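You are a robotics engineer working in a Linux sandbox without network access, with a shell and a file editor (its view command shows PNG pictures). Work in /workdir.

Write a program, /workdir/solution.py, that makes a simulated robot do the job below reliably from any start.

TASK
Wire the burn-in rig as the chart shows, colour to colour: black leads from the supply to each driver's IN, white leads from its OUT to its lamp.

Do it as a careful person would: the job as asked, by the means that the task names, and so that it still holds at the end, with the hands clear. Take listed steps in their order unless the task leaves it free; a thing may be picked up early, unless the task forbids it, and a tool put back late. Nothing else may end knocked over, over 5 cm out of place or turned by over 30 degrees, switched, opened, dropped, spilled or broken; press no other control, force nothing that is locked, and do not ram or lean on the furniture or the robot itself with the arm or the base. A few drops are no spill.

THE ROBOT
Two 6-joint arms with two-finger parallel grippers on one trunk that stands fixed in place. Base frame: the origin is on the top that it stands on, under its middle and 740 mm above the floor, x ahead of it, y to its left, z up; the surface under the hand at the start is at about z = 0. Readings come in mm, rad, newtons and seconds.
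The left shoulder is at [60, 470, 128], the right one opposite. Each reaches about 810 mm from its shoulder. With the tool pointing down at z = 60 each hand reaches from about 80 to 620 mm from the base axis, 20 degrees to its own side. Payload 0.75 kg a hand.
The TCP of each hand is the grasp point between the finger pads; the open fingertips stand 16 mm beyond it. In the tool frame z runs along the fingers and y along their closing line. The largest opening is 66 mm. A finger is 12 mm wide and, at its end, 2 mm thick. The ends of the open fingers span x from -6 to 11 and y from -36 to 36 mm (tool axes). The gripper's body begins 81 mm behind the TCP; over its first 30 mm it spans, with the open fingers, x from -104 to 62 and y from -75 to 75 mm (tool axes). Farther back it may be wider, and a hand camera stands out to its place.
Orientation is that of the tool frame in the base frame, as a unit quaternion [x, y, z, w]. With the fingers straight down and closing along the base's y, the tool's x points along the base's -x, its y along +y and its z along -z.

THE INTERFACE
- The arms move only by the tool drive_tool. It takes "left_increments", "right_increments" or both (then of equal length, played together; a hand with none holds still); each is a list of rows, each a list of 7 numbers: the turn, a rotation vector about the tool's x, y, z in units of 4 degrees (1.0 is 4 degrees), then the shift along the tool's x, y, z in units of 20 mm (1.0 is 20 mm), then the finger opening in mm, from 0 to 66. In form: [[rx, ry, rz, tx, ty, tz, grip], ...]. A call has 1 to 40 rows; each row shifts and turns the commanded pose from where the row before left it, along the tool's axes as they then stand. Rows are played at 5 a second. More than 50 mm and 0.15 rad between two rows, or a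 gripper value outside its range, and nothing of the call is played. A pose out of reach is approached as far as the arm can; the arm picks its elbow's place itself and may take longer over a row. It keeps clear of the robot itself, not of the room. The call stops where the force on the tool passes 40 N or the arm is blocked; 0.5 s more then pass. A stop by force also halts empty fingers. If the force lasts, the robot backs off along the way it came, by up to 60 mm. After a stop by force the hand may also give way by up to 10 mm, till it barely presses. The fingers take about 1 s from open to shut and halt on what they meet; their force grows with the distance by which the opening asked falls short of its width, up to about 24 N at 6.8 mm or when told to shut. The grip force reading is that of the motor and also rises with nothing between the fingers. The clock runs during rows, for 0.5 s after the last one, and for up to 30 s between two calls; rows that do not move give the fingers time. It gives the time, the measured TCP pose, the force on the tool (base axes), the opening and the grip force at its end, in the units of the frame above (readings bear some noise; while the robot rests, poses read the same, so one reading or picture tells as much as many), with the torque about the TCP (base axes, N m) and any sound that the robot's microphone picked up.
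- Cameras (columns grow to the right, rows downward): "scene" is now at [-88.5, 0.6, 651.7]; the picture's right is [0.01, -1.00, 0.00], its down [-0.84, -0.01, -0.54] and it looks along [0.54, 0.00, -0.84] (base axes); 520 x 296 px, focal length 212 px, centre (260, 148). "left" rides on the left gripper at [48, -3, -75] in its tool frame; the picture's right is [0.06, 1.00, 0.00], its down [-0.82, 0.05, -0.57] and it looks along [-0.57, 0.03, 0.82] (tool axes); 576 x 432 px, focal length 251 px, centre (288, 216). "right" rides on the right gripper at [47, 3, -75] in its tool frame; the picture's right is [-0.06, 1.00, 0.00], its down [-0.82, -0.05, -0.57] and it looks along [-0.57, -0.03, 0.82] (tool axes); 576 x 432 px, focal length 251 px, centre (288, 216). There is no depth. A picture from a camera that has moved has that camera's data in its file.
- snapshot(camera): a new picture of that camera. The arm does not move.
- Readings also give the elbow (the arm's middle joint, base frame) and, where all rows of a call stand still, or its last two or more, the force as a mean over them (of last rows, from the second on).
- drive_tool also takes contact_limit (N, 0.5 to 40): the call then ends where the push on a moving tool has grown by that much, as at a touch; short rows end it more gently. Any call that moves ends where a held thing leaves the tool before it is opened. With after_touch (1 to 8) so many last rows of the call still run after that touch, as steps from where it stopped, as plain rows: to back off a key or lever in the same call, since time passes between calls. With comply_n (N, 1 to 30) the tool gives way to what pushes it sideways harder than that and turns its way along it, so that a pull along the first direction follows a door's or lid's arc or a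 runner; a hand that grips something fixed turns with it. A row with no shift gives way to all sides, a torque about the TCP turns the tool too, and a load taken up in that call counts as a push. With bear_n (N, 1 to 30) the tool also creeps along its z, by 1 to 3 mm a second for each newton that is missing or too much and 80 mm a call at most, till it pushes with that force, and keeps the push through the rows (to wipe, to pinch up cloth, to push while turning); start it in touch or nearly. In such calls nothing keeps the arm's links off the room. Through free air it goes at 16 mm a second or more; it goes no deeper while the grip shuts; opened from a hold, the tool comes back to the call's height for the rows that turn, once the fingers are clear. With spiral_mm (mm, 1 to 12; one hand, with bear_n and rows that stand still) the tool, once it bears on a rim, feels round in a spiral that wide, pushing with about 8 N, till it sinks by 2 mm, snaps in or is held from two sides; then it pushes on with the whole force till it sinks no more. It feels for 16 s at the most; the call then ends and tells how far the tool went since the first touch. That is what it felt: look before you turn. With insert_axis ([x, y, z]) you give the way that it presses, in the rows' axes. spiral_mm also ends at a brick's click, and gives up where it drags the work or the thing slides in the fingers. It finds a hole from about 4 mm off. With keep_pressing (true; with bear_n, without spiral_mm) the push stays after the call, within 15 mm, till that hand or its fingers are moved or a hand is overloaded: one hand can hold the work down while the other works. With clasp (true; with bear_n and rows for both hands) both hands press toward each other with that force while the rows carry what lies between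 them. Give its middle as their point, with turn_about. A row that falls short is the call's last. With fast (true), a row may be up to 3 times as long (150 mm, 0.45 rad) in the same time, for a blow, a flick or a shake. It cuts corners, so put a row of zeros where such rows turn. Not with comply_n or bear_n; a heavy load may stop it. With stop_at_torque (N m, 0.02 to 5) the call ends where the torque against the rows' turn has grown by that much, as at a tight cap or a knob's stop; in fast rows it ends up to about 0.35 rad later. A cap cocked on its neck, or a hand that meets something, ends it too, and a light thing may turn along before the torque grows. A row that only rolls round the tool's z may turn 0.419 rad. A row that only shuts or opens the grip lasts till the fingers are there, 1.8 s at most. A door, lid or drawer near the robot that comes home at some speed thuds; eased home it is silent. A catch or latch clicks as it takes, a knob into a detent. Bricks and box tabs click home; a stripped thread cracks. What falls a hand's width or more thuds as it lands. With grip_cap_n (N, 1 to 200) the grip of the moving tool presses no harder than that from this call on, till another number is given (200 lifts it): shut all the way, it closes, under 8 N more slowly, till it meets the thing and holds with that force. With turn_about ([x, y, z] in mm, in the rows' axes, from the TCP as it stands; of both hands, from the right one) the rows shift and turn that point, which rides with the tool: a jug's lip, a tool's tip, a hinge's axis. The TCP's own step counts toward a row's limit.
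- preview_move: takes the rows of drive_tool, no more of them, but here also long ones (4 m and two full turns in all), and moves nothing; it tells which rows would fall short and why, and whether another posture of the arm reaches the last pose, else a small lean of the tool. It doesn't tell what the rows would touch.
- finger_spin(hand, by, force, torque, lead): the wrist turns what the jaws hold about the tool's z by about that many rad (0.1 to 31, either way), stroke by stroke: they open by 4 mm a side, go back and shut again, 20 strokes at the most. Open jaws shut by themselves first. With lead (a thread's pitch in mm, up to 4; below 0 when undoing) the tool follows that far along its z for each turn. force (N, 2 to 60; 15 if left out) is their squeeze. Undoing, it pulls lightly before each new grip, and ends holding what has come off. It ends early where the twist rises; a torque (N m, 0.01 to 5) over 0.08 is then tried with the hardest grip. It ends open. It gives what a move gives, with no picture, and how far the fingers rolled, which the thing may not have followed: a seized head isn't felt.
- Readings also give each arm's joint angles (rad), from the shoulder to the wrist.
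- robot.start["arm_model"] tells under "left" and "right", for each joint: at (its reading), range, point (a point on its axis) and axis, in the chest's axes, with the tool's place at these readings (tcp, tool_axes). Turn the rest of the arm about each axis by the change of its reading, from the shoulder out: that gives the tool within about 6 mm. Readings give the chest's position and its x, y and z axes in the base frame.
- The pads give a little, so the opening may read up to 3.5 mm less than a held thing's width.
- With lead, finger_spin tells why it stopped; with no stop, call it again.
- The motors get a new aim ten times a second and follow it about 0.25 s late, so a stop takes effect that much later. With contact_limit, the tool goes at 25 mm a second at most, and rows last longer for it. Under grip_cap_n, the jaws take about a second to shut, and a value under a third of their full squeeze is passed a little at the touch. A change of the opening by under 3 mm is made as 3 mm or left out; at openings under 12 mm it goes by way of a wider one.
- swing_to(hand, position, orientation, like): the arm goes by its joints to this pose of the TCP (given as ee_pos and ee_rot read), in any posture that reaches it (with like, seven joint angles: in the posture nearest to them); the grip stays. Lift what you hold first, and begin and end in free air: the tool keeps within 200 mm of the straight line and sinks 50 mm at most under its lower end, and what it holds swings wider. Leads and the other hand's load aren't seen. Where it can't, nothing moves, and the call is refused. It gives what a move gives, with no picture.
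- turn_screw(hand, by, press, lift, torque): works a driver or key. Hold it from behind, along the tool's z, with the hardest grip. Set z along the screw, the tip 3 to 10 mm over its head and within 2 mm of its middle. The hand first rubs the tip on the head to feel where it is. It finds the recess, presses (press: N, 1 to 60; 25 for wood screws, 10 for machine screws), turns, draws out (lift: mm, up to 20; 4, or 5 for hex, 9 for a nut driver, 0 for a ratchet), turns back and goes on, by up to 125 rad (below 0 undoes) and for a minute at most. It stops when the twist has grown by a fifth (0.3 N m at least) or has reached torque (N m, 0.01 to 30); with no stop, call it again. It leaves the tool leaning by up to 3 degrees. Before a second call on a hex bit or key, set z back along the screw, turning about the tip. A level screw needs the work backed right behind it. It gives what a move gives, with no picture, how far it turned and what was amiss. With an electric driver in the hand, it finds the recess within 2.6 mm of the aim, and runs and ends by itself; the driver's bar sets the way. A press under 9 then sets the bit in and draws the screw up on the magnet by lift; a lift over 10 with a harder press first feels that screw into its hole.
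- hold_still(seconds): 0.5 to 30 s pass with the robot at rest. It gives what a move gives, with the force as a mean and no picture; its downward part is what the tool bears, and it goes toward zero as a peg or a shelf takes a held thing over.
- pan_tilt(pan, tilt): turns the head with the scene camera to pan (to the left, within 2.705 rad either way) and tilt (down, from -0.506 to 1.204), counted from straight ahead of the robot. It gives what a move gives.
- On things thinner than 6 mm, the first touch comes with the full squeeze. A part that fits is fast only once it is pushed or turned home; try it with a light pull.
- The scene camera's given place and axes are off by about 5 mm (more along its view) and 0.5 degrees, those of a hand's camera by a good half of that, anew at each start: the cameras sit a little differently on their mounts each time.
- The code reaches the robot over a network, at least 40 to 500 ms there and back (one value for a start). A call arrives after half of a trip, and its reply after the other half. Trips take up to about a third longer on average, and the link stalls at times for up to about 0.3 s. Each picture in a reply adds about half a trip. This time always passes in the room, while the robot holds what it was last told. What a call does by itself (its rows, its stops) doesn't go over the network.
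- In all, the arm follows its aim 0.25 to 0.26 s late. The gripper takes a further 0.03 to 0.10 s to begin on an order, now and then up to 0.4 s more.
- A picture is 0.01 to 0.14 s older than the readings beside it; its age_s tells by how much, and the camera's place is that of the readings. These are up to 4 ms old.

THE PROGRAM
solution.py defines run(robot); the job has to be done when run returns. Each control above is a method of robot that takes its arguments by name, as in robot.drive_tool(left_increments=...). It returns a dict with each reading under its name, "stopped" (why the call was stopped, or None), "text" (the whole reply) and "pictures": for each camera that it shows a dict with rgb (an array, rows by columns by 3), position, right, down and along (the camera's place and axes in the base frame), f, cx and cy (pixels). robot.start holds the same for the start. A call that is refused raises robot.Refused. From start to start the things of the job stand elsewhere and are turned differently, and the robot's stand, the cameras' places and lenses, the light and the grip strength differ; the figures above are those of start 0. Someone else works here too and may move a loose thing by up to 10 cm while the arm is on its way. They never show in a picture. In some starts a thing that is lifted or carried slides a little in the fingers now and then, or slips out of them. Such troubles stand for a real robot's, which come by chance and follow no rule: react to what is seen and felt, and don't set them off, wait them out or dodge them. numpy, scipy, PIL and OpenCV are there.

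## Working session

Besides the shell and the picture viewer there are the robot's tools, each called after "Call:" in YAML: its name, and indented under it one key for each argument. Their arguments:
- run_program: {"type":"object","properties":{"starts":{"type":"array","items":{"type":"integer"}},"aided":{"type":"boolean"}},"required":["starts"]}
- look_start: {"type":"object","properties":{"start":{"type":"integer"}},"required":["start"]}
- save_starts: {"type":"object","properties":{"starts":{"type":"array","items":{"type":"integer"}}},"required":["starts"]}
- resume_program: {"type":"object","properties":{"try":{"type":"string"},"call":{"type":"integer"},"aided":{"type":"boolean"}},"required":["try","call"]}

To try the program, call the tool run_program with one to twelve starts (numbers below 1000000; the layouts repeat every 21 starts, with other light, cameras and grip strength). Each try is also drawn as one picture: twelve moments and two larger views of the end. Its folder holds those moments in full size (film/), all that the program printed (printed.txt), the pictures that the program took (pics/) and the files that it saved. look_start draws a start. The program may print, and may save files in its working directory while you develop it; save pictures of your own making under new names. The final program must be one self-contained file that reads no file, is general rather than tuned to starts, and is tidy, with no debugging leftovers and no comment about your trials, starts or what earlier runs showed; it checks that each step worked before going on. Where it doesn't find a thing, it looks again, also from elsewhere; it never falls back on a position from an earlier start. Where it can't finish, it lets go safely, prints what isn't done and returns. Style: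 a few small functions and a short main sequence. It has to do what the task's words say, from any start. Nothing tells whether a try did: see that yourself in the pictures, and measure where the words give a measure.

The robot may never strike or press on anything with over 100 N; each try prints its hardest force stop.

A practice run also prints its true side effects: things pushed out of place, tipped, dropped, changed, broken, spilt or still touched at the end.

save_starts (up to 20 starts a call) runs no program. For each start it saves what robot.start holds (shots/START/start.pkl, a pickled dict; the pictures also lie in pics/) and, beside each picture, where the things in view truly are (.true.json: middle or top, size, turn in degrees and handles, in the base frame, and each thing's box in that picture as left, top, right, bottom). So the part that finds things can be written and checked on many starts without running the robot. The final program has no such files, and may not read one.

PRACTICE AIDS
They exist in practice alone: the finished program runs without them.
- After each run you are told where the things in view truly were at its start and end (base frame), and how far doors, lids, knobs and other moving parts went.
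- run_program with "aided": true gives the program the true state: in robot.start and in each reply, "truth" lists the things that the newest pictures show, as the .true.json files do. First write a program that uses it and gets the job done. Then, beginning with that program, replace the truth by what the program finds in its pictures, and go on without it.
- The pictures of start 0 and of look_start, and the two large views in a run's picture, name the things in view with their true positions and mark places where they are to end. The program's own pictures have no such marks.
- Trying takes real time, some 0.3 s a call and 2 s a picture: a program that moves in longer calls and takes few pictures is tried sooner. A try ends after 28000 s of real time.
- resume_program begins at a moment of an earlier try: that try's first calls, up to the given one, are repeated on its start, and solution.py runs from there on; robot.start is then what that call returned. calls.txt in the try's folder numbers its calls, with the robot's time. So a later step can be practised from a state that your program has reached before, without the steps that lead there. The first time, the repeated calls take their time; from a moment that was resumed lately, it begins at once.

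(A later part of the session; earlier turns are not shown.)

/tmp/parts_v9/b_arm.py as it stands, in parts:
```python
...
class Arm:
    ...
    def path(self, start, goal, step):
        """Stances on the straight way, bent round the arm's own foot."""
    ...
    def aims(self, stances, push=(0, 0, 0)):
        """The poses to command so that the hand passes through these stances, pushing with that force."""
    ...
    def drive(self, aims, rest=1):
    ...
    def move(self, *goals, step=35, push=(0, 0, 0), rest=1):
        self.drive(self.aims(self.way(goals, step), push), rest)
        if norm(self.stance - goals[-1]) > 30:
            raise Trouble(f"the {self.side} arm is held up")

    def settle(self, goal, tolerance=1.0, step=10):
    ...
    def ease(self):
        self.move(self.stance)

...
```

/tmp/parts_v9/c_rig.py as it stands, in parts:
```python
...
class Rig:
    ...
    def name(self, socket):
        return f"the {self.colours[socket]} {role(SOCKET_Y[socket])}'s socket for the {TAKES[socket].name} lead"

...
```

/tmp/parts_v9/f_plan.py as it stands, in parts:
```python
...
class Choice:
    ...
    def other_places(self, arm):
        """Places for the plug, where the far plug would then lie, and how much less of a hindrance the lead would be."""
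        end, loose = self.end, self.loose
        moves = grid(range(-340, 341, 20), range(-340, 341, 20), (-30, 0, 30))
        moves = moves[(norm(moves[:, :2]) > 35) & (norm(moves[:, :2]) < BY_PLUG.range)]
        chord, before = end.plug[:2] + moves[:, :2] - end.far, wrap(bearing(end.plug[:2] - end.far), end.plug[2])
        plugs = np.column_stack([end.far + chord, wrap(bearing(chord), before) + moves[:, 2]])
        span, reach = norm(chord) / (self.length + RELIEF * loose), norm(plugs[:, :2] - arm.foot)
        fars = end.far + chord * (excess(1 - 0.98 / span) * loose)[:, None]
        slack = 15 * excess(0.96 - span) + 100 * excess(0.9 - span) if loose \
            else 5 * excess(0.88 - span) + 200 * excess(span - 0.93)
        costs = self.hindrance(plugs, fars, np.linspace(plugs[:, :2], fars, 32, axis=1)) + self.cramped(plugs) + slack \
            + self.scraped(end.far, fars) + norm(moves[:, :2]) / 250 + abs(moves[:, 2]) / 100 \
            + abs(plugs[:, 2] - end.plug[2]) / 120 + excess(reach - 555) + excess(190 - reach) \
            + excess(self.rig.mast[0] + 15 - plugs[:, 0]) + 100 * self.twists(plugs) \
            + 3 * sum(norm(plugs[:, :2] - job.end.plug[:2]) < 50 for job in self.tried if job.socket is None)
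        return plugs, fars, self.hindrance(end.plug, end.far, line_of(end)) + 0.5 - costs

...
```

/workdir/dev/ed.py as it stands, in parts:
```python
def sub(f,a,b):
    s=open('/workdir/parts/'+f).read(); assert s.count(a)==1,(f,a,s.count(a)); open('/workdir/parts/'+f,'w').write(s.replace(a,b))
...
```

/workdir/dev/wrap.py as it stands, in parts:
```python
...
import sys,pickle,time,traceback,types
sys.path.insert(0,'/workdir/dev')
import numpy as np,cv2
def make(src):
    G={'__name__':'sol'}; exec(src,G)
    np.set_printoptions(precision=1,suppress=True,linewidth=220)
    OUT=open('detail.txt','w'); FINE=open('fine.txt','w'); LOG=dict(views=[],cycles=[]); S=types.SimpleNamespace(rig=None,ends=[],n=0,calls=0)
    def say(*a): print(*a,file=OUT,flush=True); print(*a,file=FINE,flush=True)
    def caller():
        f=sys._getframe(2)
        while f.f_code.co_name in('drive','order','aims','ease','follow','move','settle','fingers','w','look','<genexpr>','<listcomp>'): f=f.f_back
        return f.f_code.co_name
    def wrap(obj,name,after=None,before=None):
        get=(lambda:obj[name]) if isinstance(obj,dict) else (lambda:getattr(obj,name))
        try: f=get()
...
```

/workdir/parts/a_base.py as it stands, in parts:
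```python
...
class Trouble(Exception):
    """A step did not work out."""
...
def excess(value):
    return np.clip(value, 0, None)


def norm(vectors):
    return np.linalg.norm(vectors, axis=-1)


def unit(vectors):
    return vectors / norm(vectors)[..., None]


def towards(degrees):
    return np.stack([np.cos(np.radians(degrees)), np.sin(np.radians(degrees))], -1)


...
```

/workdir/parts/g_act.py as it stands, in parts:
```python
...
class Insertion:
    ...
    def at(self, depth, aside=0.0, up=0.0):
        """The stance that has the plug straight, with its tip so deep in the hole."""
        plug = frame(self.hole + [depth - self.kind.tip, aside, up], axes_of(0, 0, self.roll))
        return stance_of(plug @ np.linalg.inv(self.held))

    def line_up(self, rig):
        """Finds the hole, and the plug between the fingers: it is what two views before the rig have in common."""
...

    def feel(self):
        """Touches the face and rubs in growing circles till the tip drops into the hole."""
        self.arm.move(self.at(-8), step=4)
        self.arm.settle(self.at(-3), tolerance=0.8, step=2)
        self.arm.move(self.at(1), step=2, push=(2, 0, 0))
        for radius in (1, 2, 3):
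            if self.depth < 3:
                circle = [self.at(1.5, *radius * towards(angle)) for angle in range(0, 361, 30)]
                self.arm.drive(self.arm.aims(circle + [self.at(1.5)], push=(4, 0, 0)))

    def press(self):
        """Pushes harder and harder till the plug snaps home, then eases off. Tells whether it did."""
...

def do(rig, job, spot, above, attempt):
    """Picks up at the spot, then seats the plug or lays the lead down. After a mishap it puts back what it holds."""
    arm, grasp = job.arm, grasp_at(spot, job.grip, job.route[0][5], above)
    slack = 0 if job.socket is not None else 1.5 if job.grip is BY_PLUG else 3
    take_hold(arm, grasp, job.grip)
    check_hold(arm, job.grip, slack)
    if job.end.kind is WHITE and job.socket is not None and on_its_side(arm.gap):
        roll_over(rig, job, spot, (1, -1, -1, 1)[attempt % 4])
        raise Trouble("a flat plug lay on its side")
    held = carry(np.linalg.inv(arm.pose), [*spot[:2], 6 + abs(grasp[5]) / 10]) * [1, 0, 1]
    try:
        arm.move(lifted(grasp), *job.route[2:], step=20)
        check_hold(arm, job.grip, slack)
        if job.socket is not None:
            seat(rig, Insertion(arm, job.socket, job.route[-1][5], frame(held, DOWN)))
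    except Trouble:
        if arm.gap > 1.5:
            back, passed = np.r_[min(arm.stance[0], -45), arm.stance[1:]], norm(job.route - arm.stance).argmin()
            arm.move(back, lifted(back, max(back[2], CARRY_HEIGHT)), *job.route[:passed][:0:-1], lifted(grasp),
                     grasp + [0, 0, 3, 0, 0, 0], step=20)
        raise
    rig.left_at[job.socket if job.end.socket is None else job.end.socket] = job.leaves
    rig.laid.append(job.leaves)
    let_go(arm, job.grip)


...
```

```bash
cd /workdir; grep -c "press False" runs/03[5678]_*/detail.txt | grep -v ":0"; grep -B2 -A3 "press False" runs/03[78]_*/detail.txt | cut -c6-190 | sed 's/detail.txt//' | head -130
```

```text
runs/036_start42/detail.txt:2
runs/036_start48/detail.txt:1
runs/036_start58/detail.txt:1
runs/036_start61/detail.txt:1
runs/037_start64/detail.txt:2
runs/038_start72/detail.txt:1
runs/038_start73/detail.txt:1
runs/038_start75/detail.txt:1
runs/038_start76/detail.txt:1
runs/038_start79/detail.txt:3
runs/038_start81/detail.txt:2
runs/038_start84/detail.txt:1
runs/038_start94/detail.txt:2
037_start64/-   in hand [-2.4 -0.  11.4] -> [-1.8 -0.2  9.3] pitch 1 gap 13.0 hole [ 0.   0.3 -0.3]
037_start64/-   felt 2.1
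037_start64/:   press False 7.3 [3.4, -5.7, 6.1]
037_start64/-   in hand [-1.8 -0.2  9.3] -> [-1.9 -0.3  9. ] pitch 2 gap 13.0 hole [ 0.   0.4 -0.3]
037_start64/-   felt -0.4
037_start64/:   press False -0.5 [0.2, 0.5, -1.9]
037_start64/-  TROUBLE in seat : the plug does not go into the red driver's socket for the white lead
037_start64/-== cycle 19 filled 9 t 2008.1 call 1122 real 1311
037_start64/-  leads white 7 [319]

038_start72/-   in hand [-3.1 -0.  11. ] -> [-3.8  0.6 10.4] pitch 1 gap 12.9 hole [ 0.  -0.2  0.7]
038_start72/-   felt 3.6
038_start72/:   press False 6.2 [-2.9, -4.2, -4.3]
038_start72/-   in hand [-3.8  0.6 10.4] -> [-3.7  0.5 11. ] pitch 6 gap 12.9 hole [ 0.  -0.2  0.3]
038_start72/-   felt 3.2
038_start72/-   press True 10.0 [-1.3, 0.1, -3.4]

038_start73/-   in hand [-1.4  0.  10.9] -> [ 0.7 -1.2  9.1] pitch 1 gap 12.9 hole [0.  0.4 0.3]
038_start73/-   felt 1.4
038_start73/:   press False 7.5 [3.7, -2.7, -1.7]
038_start73/-   in hand [ 0.7 -1.2  9.1] -> [ 0.9 -1.2  8.8] pitch 1 gap 12.9 hole [0.  0.1 0.1]
038_start73/-   felt 0.8
038_start73/-   press True 8.7 [-0.1, -0.1, -1.0]

038_start75/-   in hand [-2.8 -0.  10.2] -> [-2.2  0.2 10.2] pitch 1 gap 12.8 hole [0.  0.  0.6]
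038_start75/-   felt 0.2
038_start75/:   press False 0.3 [5.7, 7.0, 1.2]
038_start75/-   in hand [-2.2  0.2 10.2] -> [-2.1  0.1 10.2] pitch 1 gap 12.8 hole [0.  0.2 0.4]
038_start75/-   felt 2.5
038_start75/-   press True 8.9 [6.4, 8.1, 4.0]

038_start76/-   in hand [-2.1 -0.  12.4] -> [-2.1 -0.4 10.3] pitch 3 gap 12.9 hole [ 0.   0.2 -0.4]
038_start76/-   felt 2.8
038_start76/:   press False 6.8 [2.3, -2.8, -0.4]
038_start76/-   in hand [-2.1 -0.4 10.3] -> [-1.5 -0.1 10. ] pitch 9 gap 12.9 hole [ 0.   0.3 -0.3]
038_start76/-   felt 2.1
038_start76/-   press True 10.2 [1.2, -1.3, 0.2]

038_start79/-   in hand [-2.6  0.   8.4] -> [-2.1  0.9  8.1] pitch 8 gap 12.9 hole [0.  0.3 0.3]
038_start79/-   felt 1.4
038_start79/:   press False 6.9 [5.2, -6.4, 3.4]
038_start79/-   in hand [-2.1  0.9  8.1] -> [-2.2  0.8  9. ] pitch 14 gap 12.9 hole [ 0.   0.1 -0.5]
038_start79/-   felt 2.0
038_start79/:   press False 7.5 [1.0, -1.9, -2.1]
038_start79/-  TROUBLE in seat : the plug does not go into the red driver's socket for the black lead
038_start79/-== cycle 9 filled 3 t 1199.7 call 672 real 646
038_start79/-  leads black 5 [63]

038_start79/-   in hand [-2.7 -0.   9. ] -> [-4.2  0.9  9. ] pitch -1 gap 11.0 hole [0.  1.2 0.4]
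038_start79/-   felt 1.7
038_start79/:   press False 7.2 [-3.1, 1.0, -4.6]
038_start79/-   in hand [-4.2  0.9  9. ] -> [-3.6  0.9  9.9] pitch 4 gap 11.0 hole [ 0.   1.  -0.2]
038_start79/-   felt 2.4
038_start79/-   press True 10.6 [6.9, -10.7, 4.2]

038_start81/-   in hand [-2.8  0.  10.1] -> [-3.4 -0.3 10.4] pitch -0 gap 10.9 hole [0.  0.3 0.3]
038_start81/-   felt 3.3
038_start81/:   press False 6.9 [-3.6, -2.4, -4.0]
038_start81/-   in hand [-3.4 -0.3 10.4] -> [-3.8 -0.2 12.2] pitch 4 gap 10.9 hole [0.  0.2 0.3]
038_start81/-   felt 4.1
038_start81/:   press False 6.7 [3.2, 3.3, -1.0]
038_start81/-  TROUBLE in seat : the plug does not go into the blue driver's socket for the black lead
038_start81/-== cycle 11 filled 5 t 1209.9 call 759 real 741
038_start81/-  leads black 3 [-21]

038_start84/-   in hand [-2.   0.  11.3] -> [-1.2 -0.6 10.1] pitch -11 gap 12.7 hole [0. 0. 0.]
038_start84/-   felt 1.8
038_start84/:   press False 5.5 [-0.4, -0.1, -5.1]
038_start84/-   in hand [-1.2 -0.6 10.1] -> [-1.2 -0.7 10.7] pitch -12 gap 12.7 hole [ 0.  -0.   0.4]
038_start84/-   felt 2.8
038_start84/-   press True 8.0 [-5.5, -2.0, -4.2]

038_start94/-   in hand [-3.3 -0.  14.4] -> [-3.6 -0.8 15.3] pitch -0 gap 13.0 hole [ 0. -0.  0.]
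038_start94/-   felt 3.2
038_start94/:   press False 6.1 [7.3, 9.1, 2.3]
038_start94/-   in hand [-3.6 -0.8 15.3] -> [-3.5 -0.8 17.4] pitch 6 gap 13.0 hole [ 0.  -0.1  0.3]
038_start94/-   felt 3.1
038_start94/-   press True 10.7 [-1.7, -2.1, -3.4]

038_start94/-   in hand [-1.7  0.  14.1] -> [-2.6  0.5 11.4] pitch 1 gap 13.0 hole [ 0.   0.1 -0.2]
038_start94/-   felt 2.2
038_start94/:   press False 7.4 [4.6, -4.0, 3.2]
038_start94/-   in hand [-2.6  0.5 11.4] -> [-1.6  0.1 10.5] pitch 6 gap 13.0 hole [ 0.  -0.2 -0.2]
038_start94/-   felt 2.1
038_start94/-   press True 10.7 [0.5, -0.7, -4.6]
```

```bash
cd /workdir; for r in 038_start72 038_start76 038_start94; do echo $r; grep -B13 -A22 "press False" runs/$r/fine.txt | cut -c1-150 | head -60; done
```

```text
038_start72
     1369.6 feel r [-24.7 -64.4  48.   -0.1   0.3   0. ] 12.9 [-13.0, -13.6, -2.6]  
     1373.4 feel r [-23.8 -63.8  46.8  -0.1   1.   -0.1] 12.9 [5.1, 12.5, -1.3]  
     1377.2 feel r [-23.9 -63.7  47.5  -0.1   0.7   0.3] 12.9 [6.4, 14.0, -1.7]  
     1380.9 feel r [-23.  -63.7  49.7   0.1   1.   -0.1] 12.9 [6.1, 17.8, 1.4]  
   felt 3.6
     1382.3 press r [-22.7 -63.7  49.8  -0.1   0.2  -0.3] 12.9 [-19.8, -17.9, -0.9]  
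     1383.7 press r [-21.5 -63.8  50.   -0.2   0.3  -0.2] 12.9 [-10.3, 2.8, -4.6]  
     1385.0 press r [-21.2 -64.   49.8   0.2   0.4  -0.2] 12.9 [-16.3, -3.0, -0.5]  
     1386.4 press r [-20.9 -63.6  49.7  -0.4   0.4  -0.2] 12.9 [-29.5, -17.0, 0.5]  
     1387.7 press r [-20.7 -63.6  49.9  -0.4   0.4  -0.2] 12.9 [-28.8, -10.5, -3.9]  
     1389.1 press r [-20.1 -63.8  49.5  -0.2   0.5  -0.1] 12.9 [-15.3, 8.5, 6.6]  
     1390.4 press r [-20.  -64.   49.4  -0.    0.5  -0.1] 12.9 [-34.6, -14.1, 0.9]  
     1391.8 press r [-20.2 -63.3  49.5   0.1   0.5  -0.1] 12.9 [-2.9, -4.2, -4.3]  
   press False 6.2 [-2.9, -4.2, -4.3]
     1393.6 seat r [-33.5 -63.9  44.2  -0.1   0.7  -0.3] 12.9 [10.7, 14.4, 0.0]  
     1395.2 line_up r [-63.  -63.   46.3  -0.4   0.8  -0.2] 12.9 [9.5, 12.9, 0.3]  
     1397.5 line_up r [-35.1 -63.3  49.   -0.    0.6   0.2] 12.9 [-9.4, -12.4, -1.6]  
     1398.7 line_up r [-36.  -63.3  45.9   0.    0.8   0.1] 12.9 [9.1, 13.7, 0.5]  
     1399.8 line_up r [-36.7 -64.4  46.2   0.    0.6  -0.3] 12.9 [2.3, 1.7, -3.1]  
     1401.0 line_up r [-36.8 -64.3  46.9   0.    0.6  -0.3] 12.9 [2.3, 1.1, -2.1]  
   in hand [-3.8  0.6 10.4] -> [-3.7  0.5 11. ] pitch 6 gap 12.9 hole [ 0.  -0.2  0.3]
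     1403.8 feel r [-35.4 -62.5  45.7  -0.1   5.9   0.1] 12.9 [9.0, 14.3, -0.6]  
     1405.3 feel r [-29.9 -62.9  50.2  -0.1   6.2   0.4] 12.9 [-5.8, -7.8, -0.4]  
     1406.5 feel r [-30.8 -63.9  46.3   0.    6.1   0.1] 12.9 [3.1, 4.9, 2.4]  
     1408.0 feel r [-25.6 -64.4  48.7  -0.1   5.9   0.2] 12.9 [-11.4, -13.0, -3.1]  
     1411.8 feel r [-24.2 -63.6  48.   -0.3   6.4   0.1] 12.9 [5.4, 14.7, 1.5]  
   felt 3.2
     1413.1 press r [-23.8 -63.9  47.8  -0.2   5.7   0.1] 12.9 [-17.3, -13.8, -2.3]  
     1414.5 press r [-21.3 -63.8  48.1  -0.3   5.8  -0. ] 12.9 [-22.8, -16.9, -3.3]  
     1415.8 press r [-17.2 -63.8  47.5  -0.2   6.   -0.2] 12.9 [-25.6, -17.7, -2.0] snap 
     1417.0 press r [-17.3 -63.5  47.8  -0.2   5.8  -0.1] 12.9 [-1.3, 0.1, -3.4]  
   press True 10.0 [-1.3, 0.1, -3.4]
     1419.0 let_go r [-16.6 -63.8  48.1  -0.2   6.   -0.3] 23.7 [-0.4, -0.5, -1.7]  
     1420.7 let_go r [-22.9 -64.8 103.2  -0.3   6.1  -0.2] 23.7 [-1.0, -0.5, -4.9]  
     1424.5 park r [-167.6 -468.4  304.6    0.1    1.5    0.7] 65.9 [0.7, 0.5, -4.2]  
     1425.5 anchor r [-167.6 -468.6  304.9    0.1    1.6    0.6] 65.9 [-0.8, -0.5, 0.9]  
038_start76
     571.4 feel l [-23.5  64.   44.8  -0.1   2.8  -0.2] 12.9 [-12.1, 9.9, 0.5]  
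     575.1 feel l [-22.9  64.   45.3  -0.3   3.1   0.1] 12.9 [-10.6, 5.0, -8.0]  
     578.8 feel l [-23.9  63.6  45.8   0.2   3.   -0.1] 12.9 [-10.7, 6.6, -3.3]  
     582.5 feel l [-22.4  64.   47.6   0.    3.4   0.3] 12.9 [-10.5, 6.8, -1.3]  
   felt 2.8
     583.8 press l [-21.1  64.1  47.6  -0.2   3.1  -0.1] 12.9 [-13.0, 7.5, -0.2]  
     585.1 press l [-20.3  63.7  47.6  -0.1   3.   -0. ] 12.9 [-16.5, 4.1, -1.2]  
     586.4 press l [-19.4  63.7  47.3  -0.    3.    0.1] 12.9 [-22.0, 7.6, 0.4]  
     587.7 press l [-19.   63.7  47.2  -0.1   3.   -0. ] 12.9 [-26.1, 9.2, -0.7]  
     589.0 press l [-18.8  63.8  47.4  -0.3   3.   -0. ] 12.9 [-25.8, 4.7, 2.4]  
     590.3 press l [-18.4  63.7  47.4  -0.    3.    0.1] 12.9 [-24.5, 3.9, 3.8]  
     591.6 press l [-18.1  63.4  47.1  -0.1   3.    0.1] 12.9 [-33.9, 8.5, -1.5]  
     592.7 press l [-18.3  63.9  47.4  -0.1   3.1   0.1] 12.9 [2.3, -2.8, -0.4]  
   press False 6.8 [2.3, -2.8, -0.4]
     594.4 seat l [-33.3  62.9  45.2   0.    3.1  -0.1] 12.9 [8.1, -9.1, -0.8]  
     595.9 line_up l [-59.8  62.7  46.5   0.    3.2  -0.4] 12.9 [7.9, -8.8, -1.8]  
     598.1 line_up l [-35.8  63.8  46.5  -0.    3.3  -0. ] 12.9 [-8.2, 7.0, 0.6]  
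   in hand [-2.1 -0.4 10.3] -> [-1.5 -0.1 10. ] pitch 9 gap 12.9 hole [ 0.   0.3 -0.3]
     600.7 feel l [-34.   62.4  45.5  -0.1   9.   -0.4] 12.9 [7.4, -8.0, -1.0]  
     602.2 feel l [-28.1  64.5  46.4  -0.2   9.2  -0.1] 12.9 [-6.4, 7.8, 0.3]  
     603.2 feel l [-30.4  62.7  46.7   0.3   8.7  -0.4] 12.9 [-6.2, 7.4, -1.0]  
     604.4 feel l [-27.4  62.8  46.3  -0.2   9.3  -0.1] 12.9 [-4.5, 5.8, 1.3]  
     605.4 feel l [-28.1  63.5  45.2   0.1   9.   -0.2] 12.9 [2.0, -2.2, 1.1]  
     606.7 feel l [-23.8  65.8  45.5  -0.3   9.2   0.4] 12.9 [-8.3, 6.6, 0.0]  
     610.4 feel l [-23.   64.2  45.2   0.1   9.    0. ] 12.9 [-10.6, 7.8, -5.9]  
     614.1 feel l [-23.1  64.3  45.   -0.4   9.    0.3] 12.9 [-10.4, 7.2, -1.9]  
     617.8 feel l [-23.4  63.9  44.9  -0.    9.1   0.2] 12.9 [-9.2, 8.6, -2.8]  
   felt 2.1
     619.1 press l [-21.8  63.7  44.8  -0.1   9.    0.3] 12.9 [-14.9, 9.2, 0.3]  
     620.4 press l [-19.7  63.8  44.6  -0.1   8.9   0.1] 12.9 [-13.4, 3.9, 1.9]  
     621.7 press l [-19.2  63.9  44.6  -0.4   8.9   0.2] 12.9 [-20.4, 6.6, -2.7]  
     623.0 press l [-15.1  63.7  44.6   0.    9.1   0.3] 12.9 [-21.1, 4.2, -5.3] snap 
     624.0 press l [-15.3  63.9  44.7   0.1   9.2   0.2] 12.9 [1.2, -1.3, 0.2]  
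   press True 10.2 [1.2, -1.3, 0.2]
     626.0 let_go l [-15.1  63.9  44.9   0.1   9.2   0.2] 23.8 [-3.1, 2.3, -1.9]  
     627.7 let_go l [-20.8  63.8 102.4  -0.5   8.9   0.5] 23.8 [0.2, -0.2, -4.7]  
038_start94
     883.2 feel r [ -25.3 -117.5   53.7   -0.2   -0.     0.1] 13.0 [-12.0, -11.0, -0.9]  
     887.1 feel r [ -23.5 -116.2   51.3    0.     0.5    0.2] 13.0 [6.8, 14.5, 0.2]  
     890.9 feel r [ -23.4 -116.2   52.6    0.     0.2    0.3] 13.0 [5.4, 11.7, 0.2]  
     894.8 feel r [ -23.  -116.3   54.3    0.2    0.4    0.1] 13.0 [5.4, 13.8, 0.1]  
   felt 3.2
     896.1 press r [ -22.2 -116.4   54.5   -0.     0.1    0.4] 13.0 [-15.7, -9.9, -1.8]  
     897.5 press r [ -21.7 -116.5   54.5    0.3   -0.2    0.2] 13.0 [-18.9, -7.9, -1.2]  
     899.0 press r [ -21.2 -116.3   54.6   -0.4   -0.1    0.2] 13.0 [-21.6, -9.2, -0.3]  
     900.4 press r [ -20.7 -116.5   54.6    0.1    0.1    0.2] 13.0 [-20.5, -3.5, 3.1]  
     901.8 press r [ -20.8 -116.6   54.5    0.1    0.1    0.2] 13.0 [-27.9, -10.5, -1.3]  
     903.2 press r [ -20.7 -116.5   54.6    0.1   -0.1   -0.1] 13.0 [-30.5, -9.2, -1.4]  
     904.6 press r [ -20.4 -116.5   54.7    0.1   -0.1   -0.1] 13.0 [-32.2, -11.4, 0.7]  
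     905.8 press r [ -20.  -116.1   54.6    0.1    0.1   -0.1] 13.0 [7.3, 9.1, 2.3]  
   press False 6.1 [7.3, 9.1, 2.3]
     907.6 seat r [ -35.  -116.2   50.5   -0.1    0.1    0.1] 13.0 [9.5, 10.8, -1.2]  
     909.2 line_up r [ -62.  -115.7   51.5   -0.3   -0.     0.2] 13.0 [8.9, 11.5, -1.7]  
     911.7 line_up r [ -35.2 -116.6   55.3   -0.     0.3    0.4] 13.0 [-8.7, -10.6, -1.2]  
     912.8 line_up r [ -36.  -115.6   55.3   -0.1    0.3    0.4] 13.0 [-5.9, -8.1, 0.0]  
     914.0 line_up r [ -35.9 -115.6   55.2   -0.1    0.3    0.4] 13.0 [-2.5, -2.1, 3.0]  
     915.2 line_up r [ -36.2 -116.4   51.6    0.3   -0.1   -0.1] 13.0 [-5.1, -5.7, 0.0]  
   in hand [-3.6 -0.8 15.3] -> [-3.5 -0.8 17.4] pitch 6 gap 13.0 hole [ 0.  -0.1  0.3]
     918.5 feel r [ -36.1 -117.2   49.4   -0.2    5.6   -0.3] 13.0 [8.3, 11.7, -1.9]  
     920.4 feel r [ -30.7 -117.2   53.5   -0.2    6.1   -0.2] 13.0 [-8.4, -10.5, -0.7]  
     921.6 feel r [ -30.9 -115.2   53.8    0.3    6.     0.4] 13.0 [0.8, 1.1, 0.4]  
     922.8 feel r [ -30.9 -116.8   53.5   -0.6    5.9   -0.1] 13.0 [-0.6, -0.6, 0.7]  
     924.4 feel r [ -25.9 -118.7   52.9   -0.4    5.9   -0.3] 13.0 [-11.0, -10.8, -0.2]  
     928.2 feel r [ -25.4 -116.5   52.3    0.     6.    -0.1] 13.0 [6.9, 12.5, -0.8]  
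     932.0 feel r [ -24.8 -116.2   52.6    0.1    6.1   -0.2] 13.0 [4.4, 11.6, -3.0]  
     935.9 feel r [ -24.6 -116.3   52.9    0.1    5.8    0.1] 13.0 [2.7, 9.8, -0.2]  
   felt 3.1
     937.3 press r [ -23.8 -116.7   53.     0.     5.8    0.1] 13.0 [-15.1, -8.7, -1.6]  
     938.7 press r [ -22.  -116.8   53.2    0.4    5.9   -0.2] 13.0 [-12.6, -0.9, 0.8]  
     940.1 press r [ -21.4 -116.6   53.2    0.2    5.8   -0.1] 13.0 [-20.0, -7.0, -1.7]  
     941.5 press r [ -17.3 -116.5   52.9    0.     6.4    0.3] 13.0 [-20.1, -4.3, -1.6] snap 
     942.7 press r [ -17.2 -116.1   52.7    0.     6.4    0.4] 13.0 [-1.7, -2.1, -3.4]  
   press True 10.7 [-1.7, -2.1, -3.4]
--
     1143.9 feel l [-23.3 207.5  48.9  -0.1   0.8  -0.2] 13.0 [-8.9, 3.7, -0.5]  
     1147.7 feel l [-22.8 207.7  46.9  -0.6   1.    0. ] 13.0 [-5.6, 0.7, -5.2]  
     1151.5 feel l [-22.8 207.5  47.1   0.2   0.8  -0.2] 13.0 [-6.3, 3.7, -1.7]  
     1155.4 feel l [-23.1 206.7  47.2  -0.4   0.8   0.2] 13.0 [-10.8, 5.0, -3.5]  
   felt 2.2
     1156.8 press l [-21.4 206.7  47.4  -0.1   0.6  -0.3] 13.0 [-12.9, 3.5, -3.2]  
     1158.2 press l [-20.6 206.5  47.3   0.1   0.7   0. ] 13.0 [-16.2, 3.5, -3.0]  
     1159.6 press l [-19.4 206.8  47.1  -0.6   0.7   0.2] 13.0 [-20.4, 3.1, -4.9]  
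     1161.0 press l [-19.  206.7  47.   -0.2   0.6  -0.2] 13.0 [-22.0, 3.9, -4.8]  
     1162.4 press l [-18.7 206.7  47.   -0.1   0.6  -0.2] 13.0 [-23.8, 2.2, -4.8]  
     1163.8 press l [-18.5 206.7  47.   -0.1   0.5  -0.1] 13.0 [-26.9, 1.6, -6.6]  
     1165.2 press l [-17.9 206.5  46.8  -0.1   0.6  -0.1] 13.0 [-29.7, 2.6, -4.6]  
     1166.4 press l [-17.8 206.9  46.8  -0.1   0.5  -0.1] 13.0 [4.6, -4.0, 3.2]  
   press False 7.4 [4.6, -4.0, 3.2]
     1168.2 seat l [-33.7 206.8  47.1  -0.    0.6  -0. ] 13.0 [8.8, -5.5, -1.5]  
     1169.8 line_up l [-61.4 207.2  48.5  -0.1   0.7  -0.2] 13.0 [8.1, -5.4, -1.5]  
     1172.2 line_up l [-35.  207.9  47.9  -0.6   0.7   0.1] 13.0 [-7.8, 4.4, -0.1]  
     1173.5 line_up l [-35.4 207.   48.1  -0.1   0.7  -0. ] 13.0 [-2.7, 1.8, 2.5]  
     1174.6 line_up l [-35.2 206.8  46.7  -0.    0.7  -0. ] 13.0 [-3.8, 2.2, 2.9]  
   in hand [-2.6  0.5 11.4] -> [-1.6  0.1 10.5] pitch 6 gap 13.0 hole [ 0.  -0.2 -0.2]
     1177.6 feel l [-33.1 206.2  47.3   0.2   6.   -0.2] 13.0 [9.5, -5.1, -2.0]  
     1179.2 feel l [-27.9 207.5  46.8  -0.3   6.2   0.1] 13.0 [-6.8, 4.4, -1.0]  
     1180.4 feel l [-28.8 206.   46.7   0.2   5.7  -0.1] 13.0 [-6.3, 4.5, -0.6]  
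```

```bash
cd /workdir; cat > dev/pr.py <<'E'
"""Statistics of feel and press."""
import sys,re,glob,numpy as np
rows=[]
for pat in sys.argv[1:]:
  for f in sorted(glob.glob(f'/workdir/runs/{pat}*/fine.txt')):
    kind=None;feel=[];press=[]
    for l in open(f):
        w=l.split()
        if l.startswith('  job'): kind=w[2]
        elif 'in hand' in l: feel=[];press=[];pitch=int(re.search(r'pitch (-?\d+)',l).group(1))
        elif len(w)>2 and w[1] in('feel','press') and w[2] in 'lr':
            v=np.array(re.search(r'\[(.*?)\]',l).group(1).split(),float); (feel if w[1]=='feel' else press).append((float(w[0]),v))
        elif l.startswith('   felt'): felt=float(w[1])
        elif l.startswith('   press'):
            ok=w[1]=='True'; end=float(w[2]); off=felt-feel[-1][1][0]
            circ=[i for i in range(1,len(feel)) if feel[i][0]-feel[i-1][0]>3.2]
            first=circ[0]-1 if circ else len(feel)-1
            rows.append((kind,ok,len(circ),[round(x[1][0]+off,1) for x in feel[first:]],[round(x[1][0]+off,1) for x in press[:-1]],end,round(feel[-1][1][2]-feel[first][1][2],1),f.split('/')[-2]))
import collections
print(collections.Counter((r[0],r[2],r[1]) for r in rows).most_common())
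for k in ('black','white'):
    print(k,'steps',collections.Counter(len(r[4]) for r in rows if r[0]==k and r[1]).most_common())
    for c in range(4):
        s=[r for r in rows if r[0]==k and r[1] and r[2]==c]
        if s: print(' circles',c,len(s),'mean steps %.1f'%np.mean([len(r[4]) for r in s]),'end %.1f +- %.1f'%(np.mean([r[5] for r in s]),np.std([r[5] for r in s])))
for r in rows:
    if not r[1]: print(*r)
print()
for r in [r for r in rows if r[2]==3 and r[1]][:40]: print(*r)
E
python3 dev/pr.py 036 037 038 | sed 's/np.float64//g; s/[()]//g'
```

```text
['white', 3, True, 279, 'black', 3, True, 227, 'black', 1, True, 42, 'black', 2, True, 19, 'black', 3, False, 10, 'white', 3, False, 9, 'white', 1, True, 7, 'white', 2, True, 6]
black steps [4, 140, 5, 89, 3, 36, 6, 16, 7, 4, 2, 3]
 circles 1 42 mean steps 4.0 end 10.3 +- 0.4
 circles 2 19 mean steps 3.7 end 10.2 +- 0.3
 circles 3 227 mean steps 4.4 end 9.9 +- 0.5
white steps [4, 114, 5, 74, 3, 63, 6, 32, 2, 5, 7, 4]
 circles 1 7 mean steps 3.1 end 8.8 +- 0.9
 circles 2 6 mean steps 3.8 end 9.4 +- 0.6
 circles 3 279 mean steps 4.3 end 8.8 +- 0.6
white False 3 [1.3, 1.6, 2.3, 1.4] [1.5, 1.7, 1.8, 2.0] 1.8 -3.0 036_start42
white False 3 [0.8, 2.7, 1.9, 1.7] [1.9, 2.0, 2.1, 2.3] 2.1 -2.5 036_start42
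white False 3 [1.2, 2.2, 2.0, 1.9] [2.2, 3.3, 3.7, 4.3, 4.6, 5.0, 5.5] 5.8 -1.3 036_start48
white False 3 [0.3, 0.4, 0.7, 0.8] [1.2, 1.4, 2.0, 2.3] 2.2 0.2 036_start58
black False 3 [1.1, 2.2, 0.4, 0.9] [2.4, 3.4, 3.6, 4.9, 5.4, 5.9, 6.3] 6.4 1.9 036_start61
white False 3 [-0.2, 0.1, 1.8, 2.1] [2.6, 3.8, 4.3, 4.6, 4.8, 6.4, 7.1] 7.3 -0.1 037_start64
white False 3 [-0.8, -0.6, -0.3, -0.4] [-0.5, -0.5, -0.5, -0.5] -0.5 -1.4 037_start64
black False 3 [1.9, 2.8, 2.7, 3.6] [3.9, 5.1, 5.4, 5.7, 5.9, 6.5, 6.6] 6.2 1.7 038_start72
white False 3 [1.0, 1.5, 1.6, 1.4] [2.0, 2.4, 3.0, 4.6, 4.9, 5.2, 7.3] 7.5 -0.5 038_start73
white False 3 [0.2, 0.3, 0.2, 0.2] [0.4, 0.5, 0.8, 0.8] 0.3 -0.4 038_start75
black False 3 [1.7, 2.3, 1.3, 2.8] [4.1, 4.9, 5.8, 6.2, 6.4, 6.8, 7.1] 6.8 2.8 038_start76
black False 3 [1.5, 2.1, 2.6, 1.4] [3.0, 4.5, 5.0, 5.5, 5.8, 6.5, 7.0] 6.9 0.7 038_start79
black False 3 [2.1, 2.7, 2.8, 2.0] [3.8, 5.7, 6.3, 6.4, 6.6, 7.2, 7.5] 7.5 0.6 038_start79
black False 3 [0.9, 1.9, 1.1, 1.7] [2.6, 4.9, 5.4, 6.1, 6.8, 7.0, 7.3] 7.2 -0.2 038_start79
black False 3 [1.7, 1.4, 1.6, 3.3] [3.7, 5.3, 5.7, 5.8, 6.3, 6.8, 6.9] 6.9 1.9 038_start81
black False 3 [2.4, 2.8, 2.2, 4.1] [4.9, 5.2, 5.3, 6.4, 6.5, 6.5, 6.7] 6.7 2.0 038_start81
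white False 3 [1.4, 1.8, 2.1, 1.8] [2.6, 3.4, 3.6, 3.8, 4.0, 4.5, 5.2] 5.5 -0.7 038_start84
black False 3 [0.9, 2.7, 2.8, 3.2] [4.0, 4.5, 5.0, 5.5, 5.4, 5.5, 5.8] 6.1 0.6 038_start94
black False 3 [2.0, 2.5, 2.5, 2.2] [3.9, 4.7, 5.9, 6.3, 6.6, 6.8, 7.4] 7.4 -1.7 038_start94

black True 3 [1.5, 1.7, 2.7, 2.6] [3.9, 5.4, 10.1] 10.1 0.4 036_start39
black True 3 [1.3, 2.6, 1.7, 1.2] [2.5, 4.4, 5.6, 9.8] 9.9 -0.2 036_start39
black True 3 [0.5, 2.5, 1.8, 1.8] [2.7, 4.5, 5.1, 5.6, 9.7] 9.8 0.2 036_start39
black True 3 [1.4, 1.5, 1.7, 0.9] [2.5, 4.4, 6.0, 9.1] 9.9 1.5 036_start39
black True 3 [0.8, 2.9, 2.9, 3.3] [3.5, 4.9, 5.8, 6.4, 10.2] 10.2 0.1 036_start39
black True 3 [0.4, 2.3, 2.5, 2.6] [3.0, 4.6, 5.0, 5.3, 9.6] 9.6 -0.3 036_start39
white True 3 [-0.1, 1.7, 1.7, 1.8] [2.0, 3.2, 4.7, 8.0] 8.3 0.4 036_start39
white True 3 [0.1, 1.4, 1.2, 1.4] [1.8, 3.8, 4.3, 4.9, 8.1] 8.4 1.6 036_start39
white True 3 [-0.3, 1.8, 0.6, 0.7] [1.7, 3.9, 4.3, 8.2] 8.3 0.7 036_start39
white True 3 [0.7, 2.2, 2.7, 2.7] [3.1, 4.6, 8.2] 8.2 -0.1 036_start39
white True 3 [-0.5, -0.5, 1.4, 1.7] [2.2, 3.7, 8.1] 8.2 1.2 036_start39
white True 3 [0.6, 2.4, 2.9, 2.7] [2.8, 4.2, 7.1] 8.1 -0.7 036_start39
white True 3 [0.0, 0.7, 2.0, 2.1] [2.4, 4.2, 5.1, 8.2] 8.4 0.9 036_start39
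white True 3 [0.7, 1.6, 1.9, 2.0] [2.2, 3.5, 4.1, 6.8, 8.8] 8.8 -0.2 036_start39
black True 3 [1.1, 2.8, 1.4, 2.9] [3.7, 5.7, 6.3, 9.4] 9.6 0.6 036_start42
black True 3 [1.1, 2.9, 2.9, 2.3] [3.4, 5.3, 9.8] 10.0 -0.3 036_start42
black True 3 [0.6, 2.3, 1.6, 1.2] [1.7, 3.1, 3.6, 5.3, 9.7] 9.8 -0.1 036_start42
black True 3 [1.4, 2.4, 1.2, 1.8] [3.3, 3.4, 4.0, 5.4, 9.8] 9.9 -1.3 036_start42
black True 3 [1.0, 2.3, 2.6, 3.0] [4.0, 5.3, 9.8] 9.8 -0.9 036_start42
black True 3 [1.3, 2.8, 2.6, 2.9] [3.1, 5.0, 5.9, 9.7] 9.6 0.1 036_start42
black True 3 [1.4, 0.8, 2.2, 2.5] [2.6, 5.0, 6.0, 10.1] 10.1 -0.5 036_start42
white True 3 [1.4, 2.2, 1.3, 2.3] [3.6, 4.4, 7.6, 9.1] 9.1 -1.9 036_start42
white True 3 [-0.1, 1.6, 0.5, 0.2] [0.8, 2.0, 3.5, 4.5, 8.4] 8.6 0.5 036_start42
white True 3 [1.3, 2.4, 2.9, 2.9] [3.3, 5.2, 5.7, 9.4] 9.5 0.3 036_start42
white True 3 [0.5, 1.0, 0.7, 1.4] [1.8, 3.0, 5.3, 9.1] 9.1 0.7 036_start42
white True 3 [1.3, 2.4, 2.6, 2.7] [2.5, 2.9, 5.3, 9.0] 9.1 -0.1 036_start42
white True 3 [0.6, 2.0, 1.2, 0.5] [1.1, 2.2, 3.4, 4.1, 6.7, 8.9] 8.9 -0.4 036_start42
white True 3 [1.0, 2.0, 2.0, 2.1] [2.6, 5.1, 9.1] 8.9 -0.9 036_start42
black True 3 [-0.3, 2.8, 1.5, 0.1] [1.2, 1.6, 2.6, 4.6, 5.3, 6.4, 9.6] 9.3 -1.8 036_start45
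black True 3 [0.3, 2.5, 1.8, 0.7] [1.5, 2.8, 4.8, 5.7, 9.1] 9.2 -0.6 036_start45
black True 3 [1.3, 2.7, 1.2, 2.4] [3.3, 5.0, 5.3, 9.8] 9.7 -0.9 036_start45
black True 3 [1.4, 2.9, 2.9, 2.9] [3.3, 5.4, 6.0, 9.9] 9.6 0.6 036_start45
black True 3 [1.2, 2.9, 2.9, 2.8] [3.3, 4.5, 4.9, 6.1, 9.8] 9.7 -0.8 036_start45
black True 3 [0.6, 2.3, 2.3, 2.3] [2.9, 4.8, 5.7, 8.7] 8.5 -0.1 036_start45
white True 3 [1.5, 2.7, 2.7, 2.5] [2.6, 4.5, 5.3, 9.1] 8.9 0.1 036_start45
white True 3 [0.8, 1.6, 1.0, 1.8] [2.3, 4.1, 4.9, 5.7, 8.3, 10.0] 9.9 -0.4 036_start45
white True 3 [1.1, 2.2, 2.7, 2.9] [4.1, 5.3, 9.6] 9.5 0.5 036_start45
white True 3 [-0.4, -0.1, 1.3, 0.5] [0.9, 1.5, 2.0, 3.8, 4.6, 8.7] 8.7 1.0 036_start45
white True 3 [1.3, 2.9, 2.4, 2.5] [3.4, 5.5, 6.3, 10.2] 10.3 0.7 036_start45
white True 3 [0.2, 0.6, 1.8, 1.8] [2.2, 2.5, 4.8, 5.4, 9.1] 9.3 0.5 036_start45
```

```bash
cd /workdir; cat > /tmp/e.py <<'E'
import sys; sys.path.insert(0,'/workdir/dev')
from ed import *
sub('a_base.py',"return vectors / norm(vectors)[..., None]","return vectors / np.maximum(norm(vectors), 1e-9)[..., None]")
sub('f_plan.py',"fars = end.far + chord * (excess(1 - 0.98 / span) * loose)[:, None]","fars = end.far + chord * (1 - 0.98 / np.maximum(span, 0.98))[:, None] * loose")
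s=open('/workdir/parts/g_act.py').read()
a=s.index('    def feel(self):'); b=s.index('def do(rig')
s=s[:a]+'''    def push(self, force):
        self.arm.move(self.at(self.depth + 2), push=(force, 0, 0), rest=2)

    def feel(self):
        """Touches the face and rubs in growing circles till a light push takes the tip into the hole."""
        self.arm.move(self.at(-8), step=4)
        self.arm.settle(self.at(-3), tolerance=0.8, step=2)
        self.arm.move(self.at(1), step=2, push=(2, 0, 0))
        for radius in (1, 1.5, 2.2, 3):
            circle = [self.at(1.5, *radius * towards(angle)) for angle in range(0, 361, 30)]
            self.arm.drive(self.arm.aims(circle + [self.at(1.5)], push=(4, 0, 0)))
            self.push(4)
            self.push(8)
            if self.depth > 2.8:
                break

    def press(self):
        """Pushes harder and harder till the plug snaps home, then eases off. Tells whether it did."""
        for force in (10, 12, 14, 16, 18):
            if "snap" in self.arm.heard or force > 12 and self.depth < 2.5:
                break
            self.push(force)
        self.arm.ease()
        return "snap" in self.arm.heard


def seat(rig, insertion):
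    for _ in range(3):
        insertion.line_up(rig)
        insertion.feel()
        if insertion.press():
            return rig.filled.add(insertion.socket)
        insertion.arm.move(insertion.at(-8), step=4)
    raise Trouble(f"the plug does not go into {rig.name(insertion.socket)}")


'''+s[b:]
open('/workdir/parts/g_act.py','w').write(s)
E
python3 /tmp/e.py; sed -i "s/'fingers','w','look'/'fingers','push','w','look'/" dev/wrap.py; python3 dev/mk.py
```

```text
1255 lines
```

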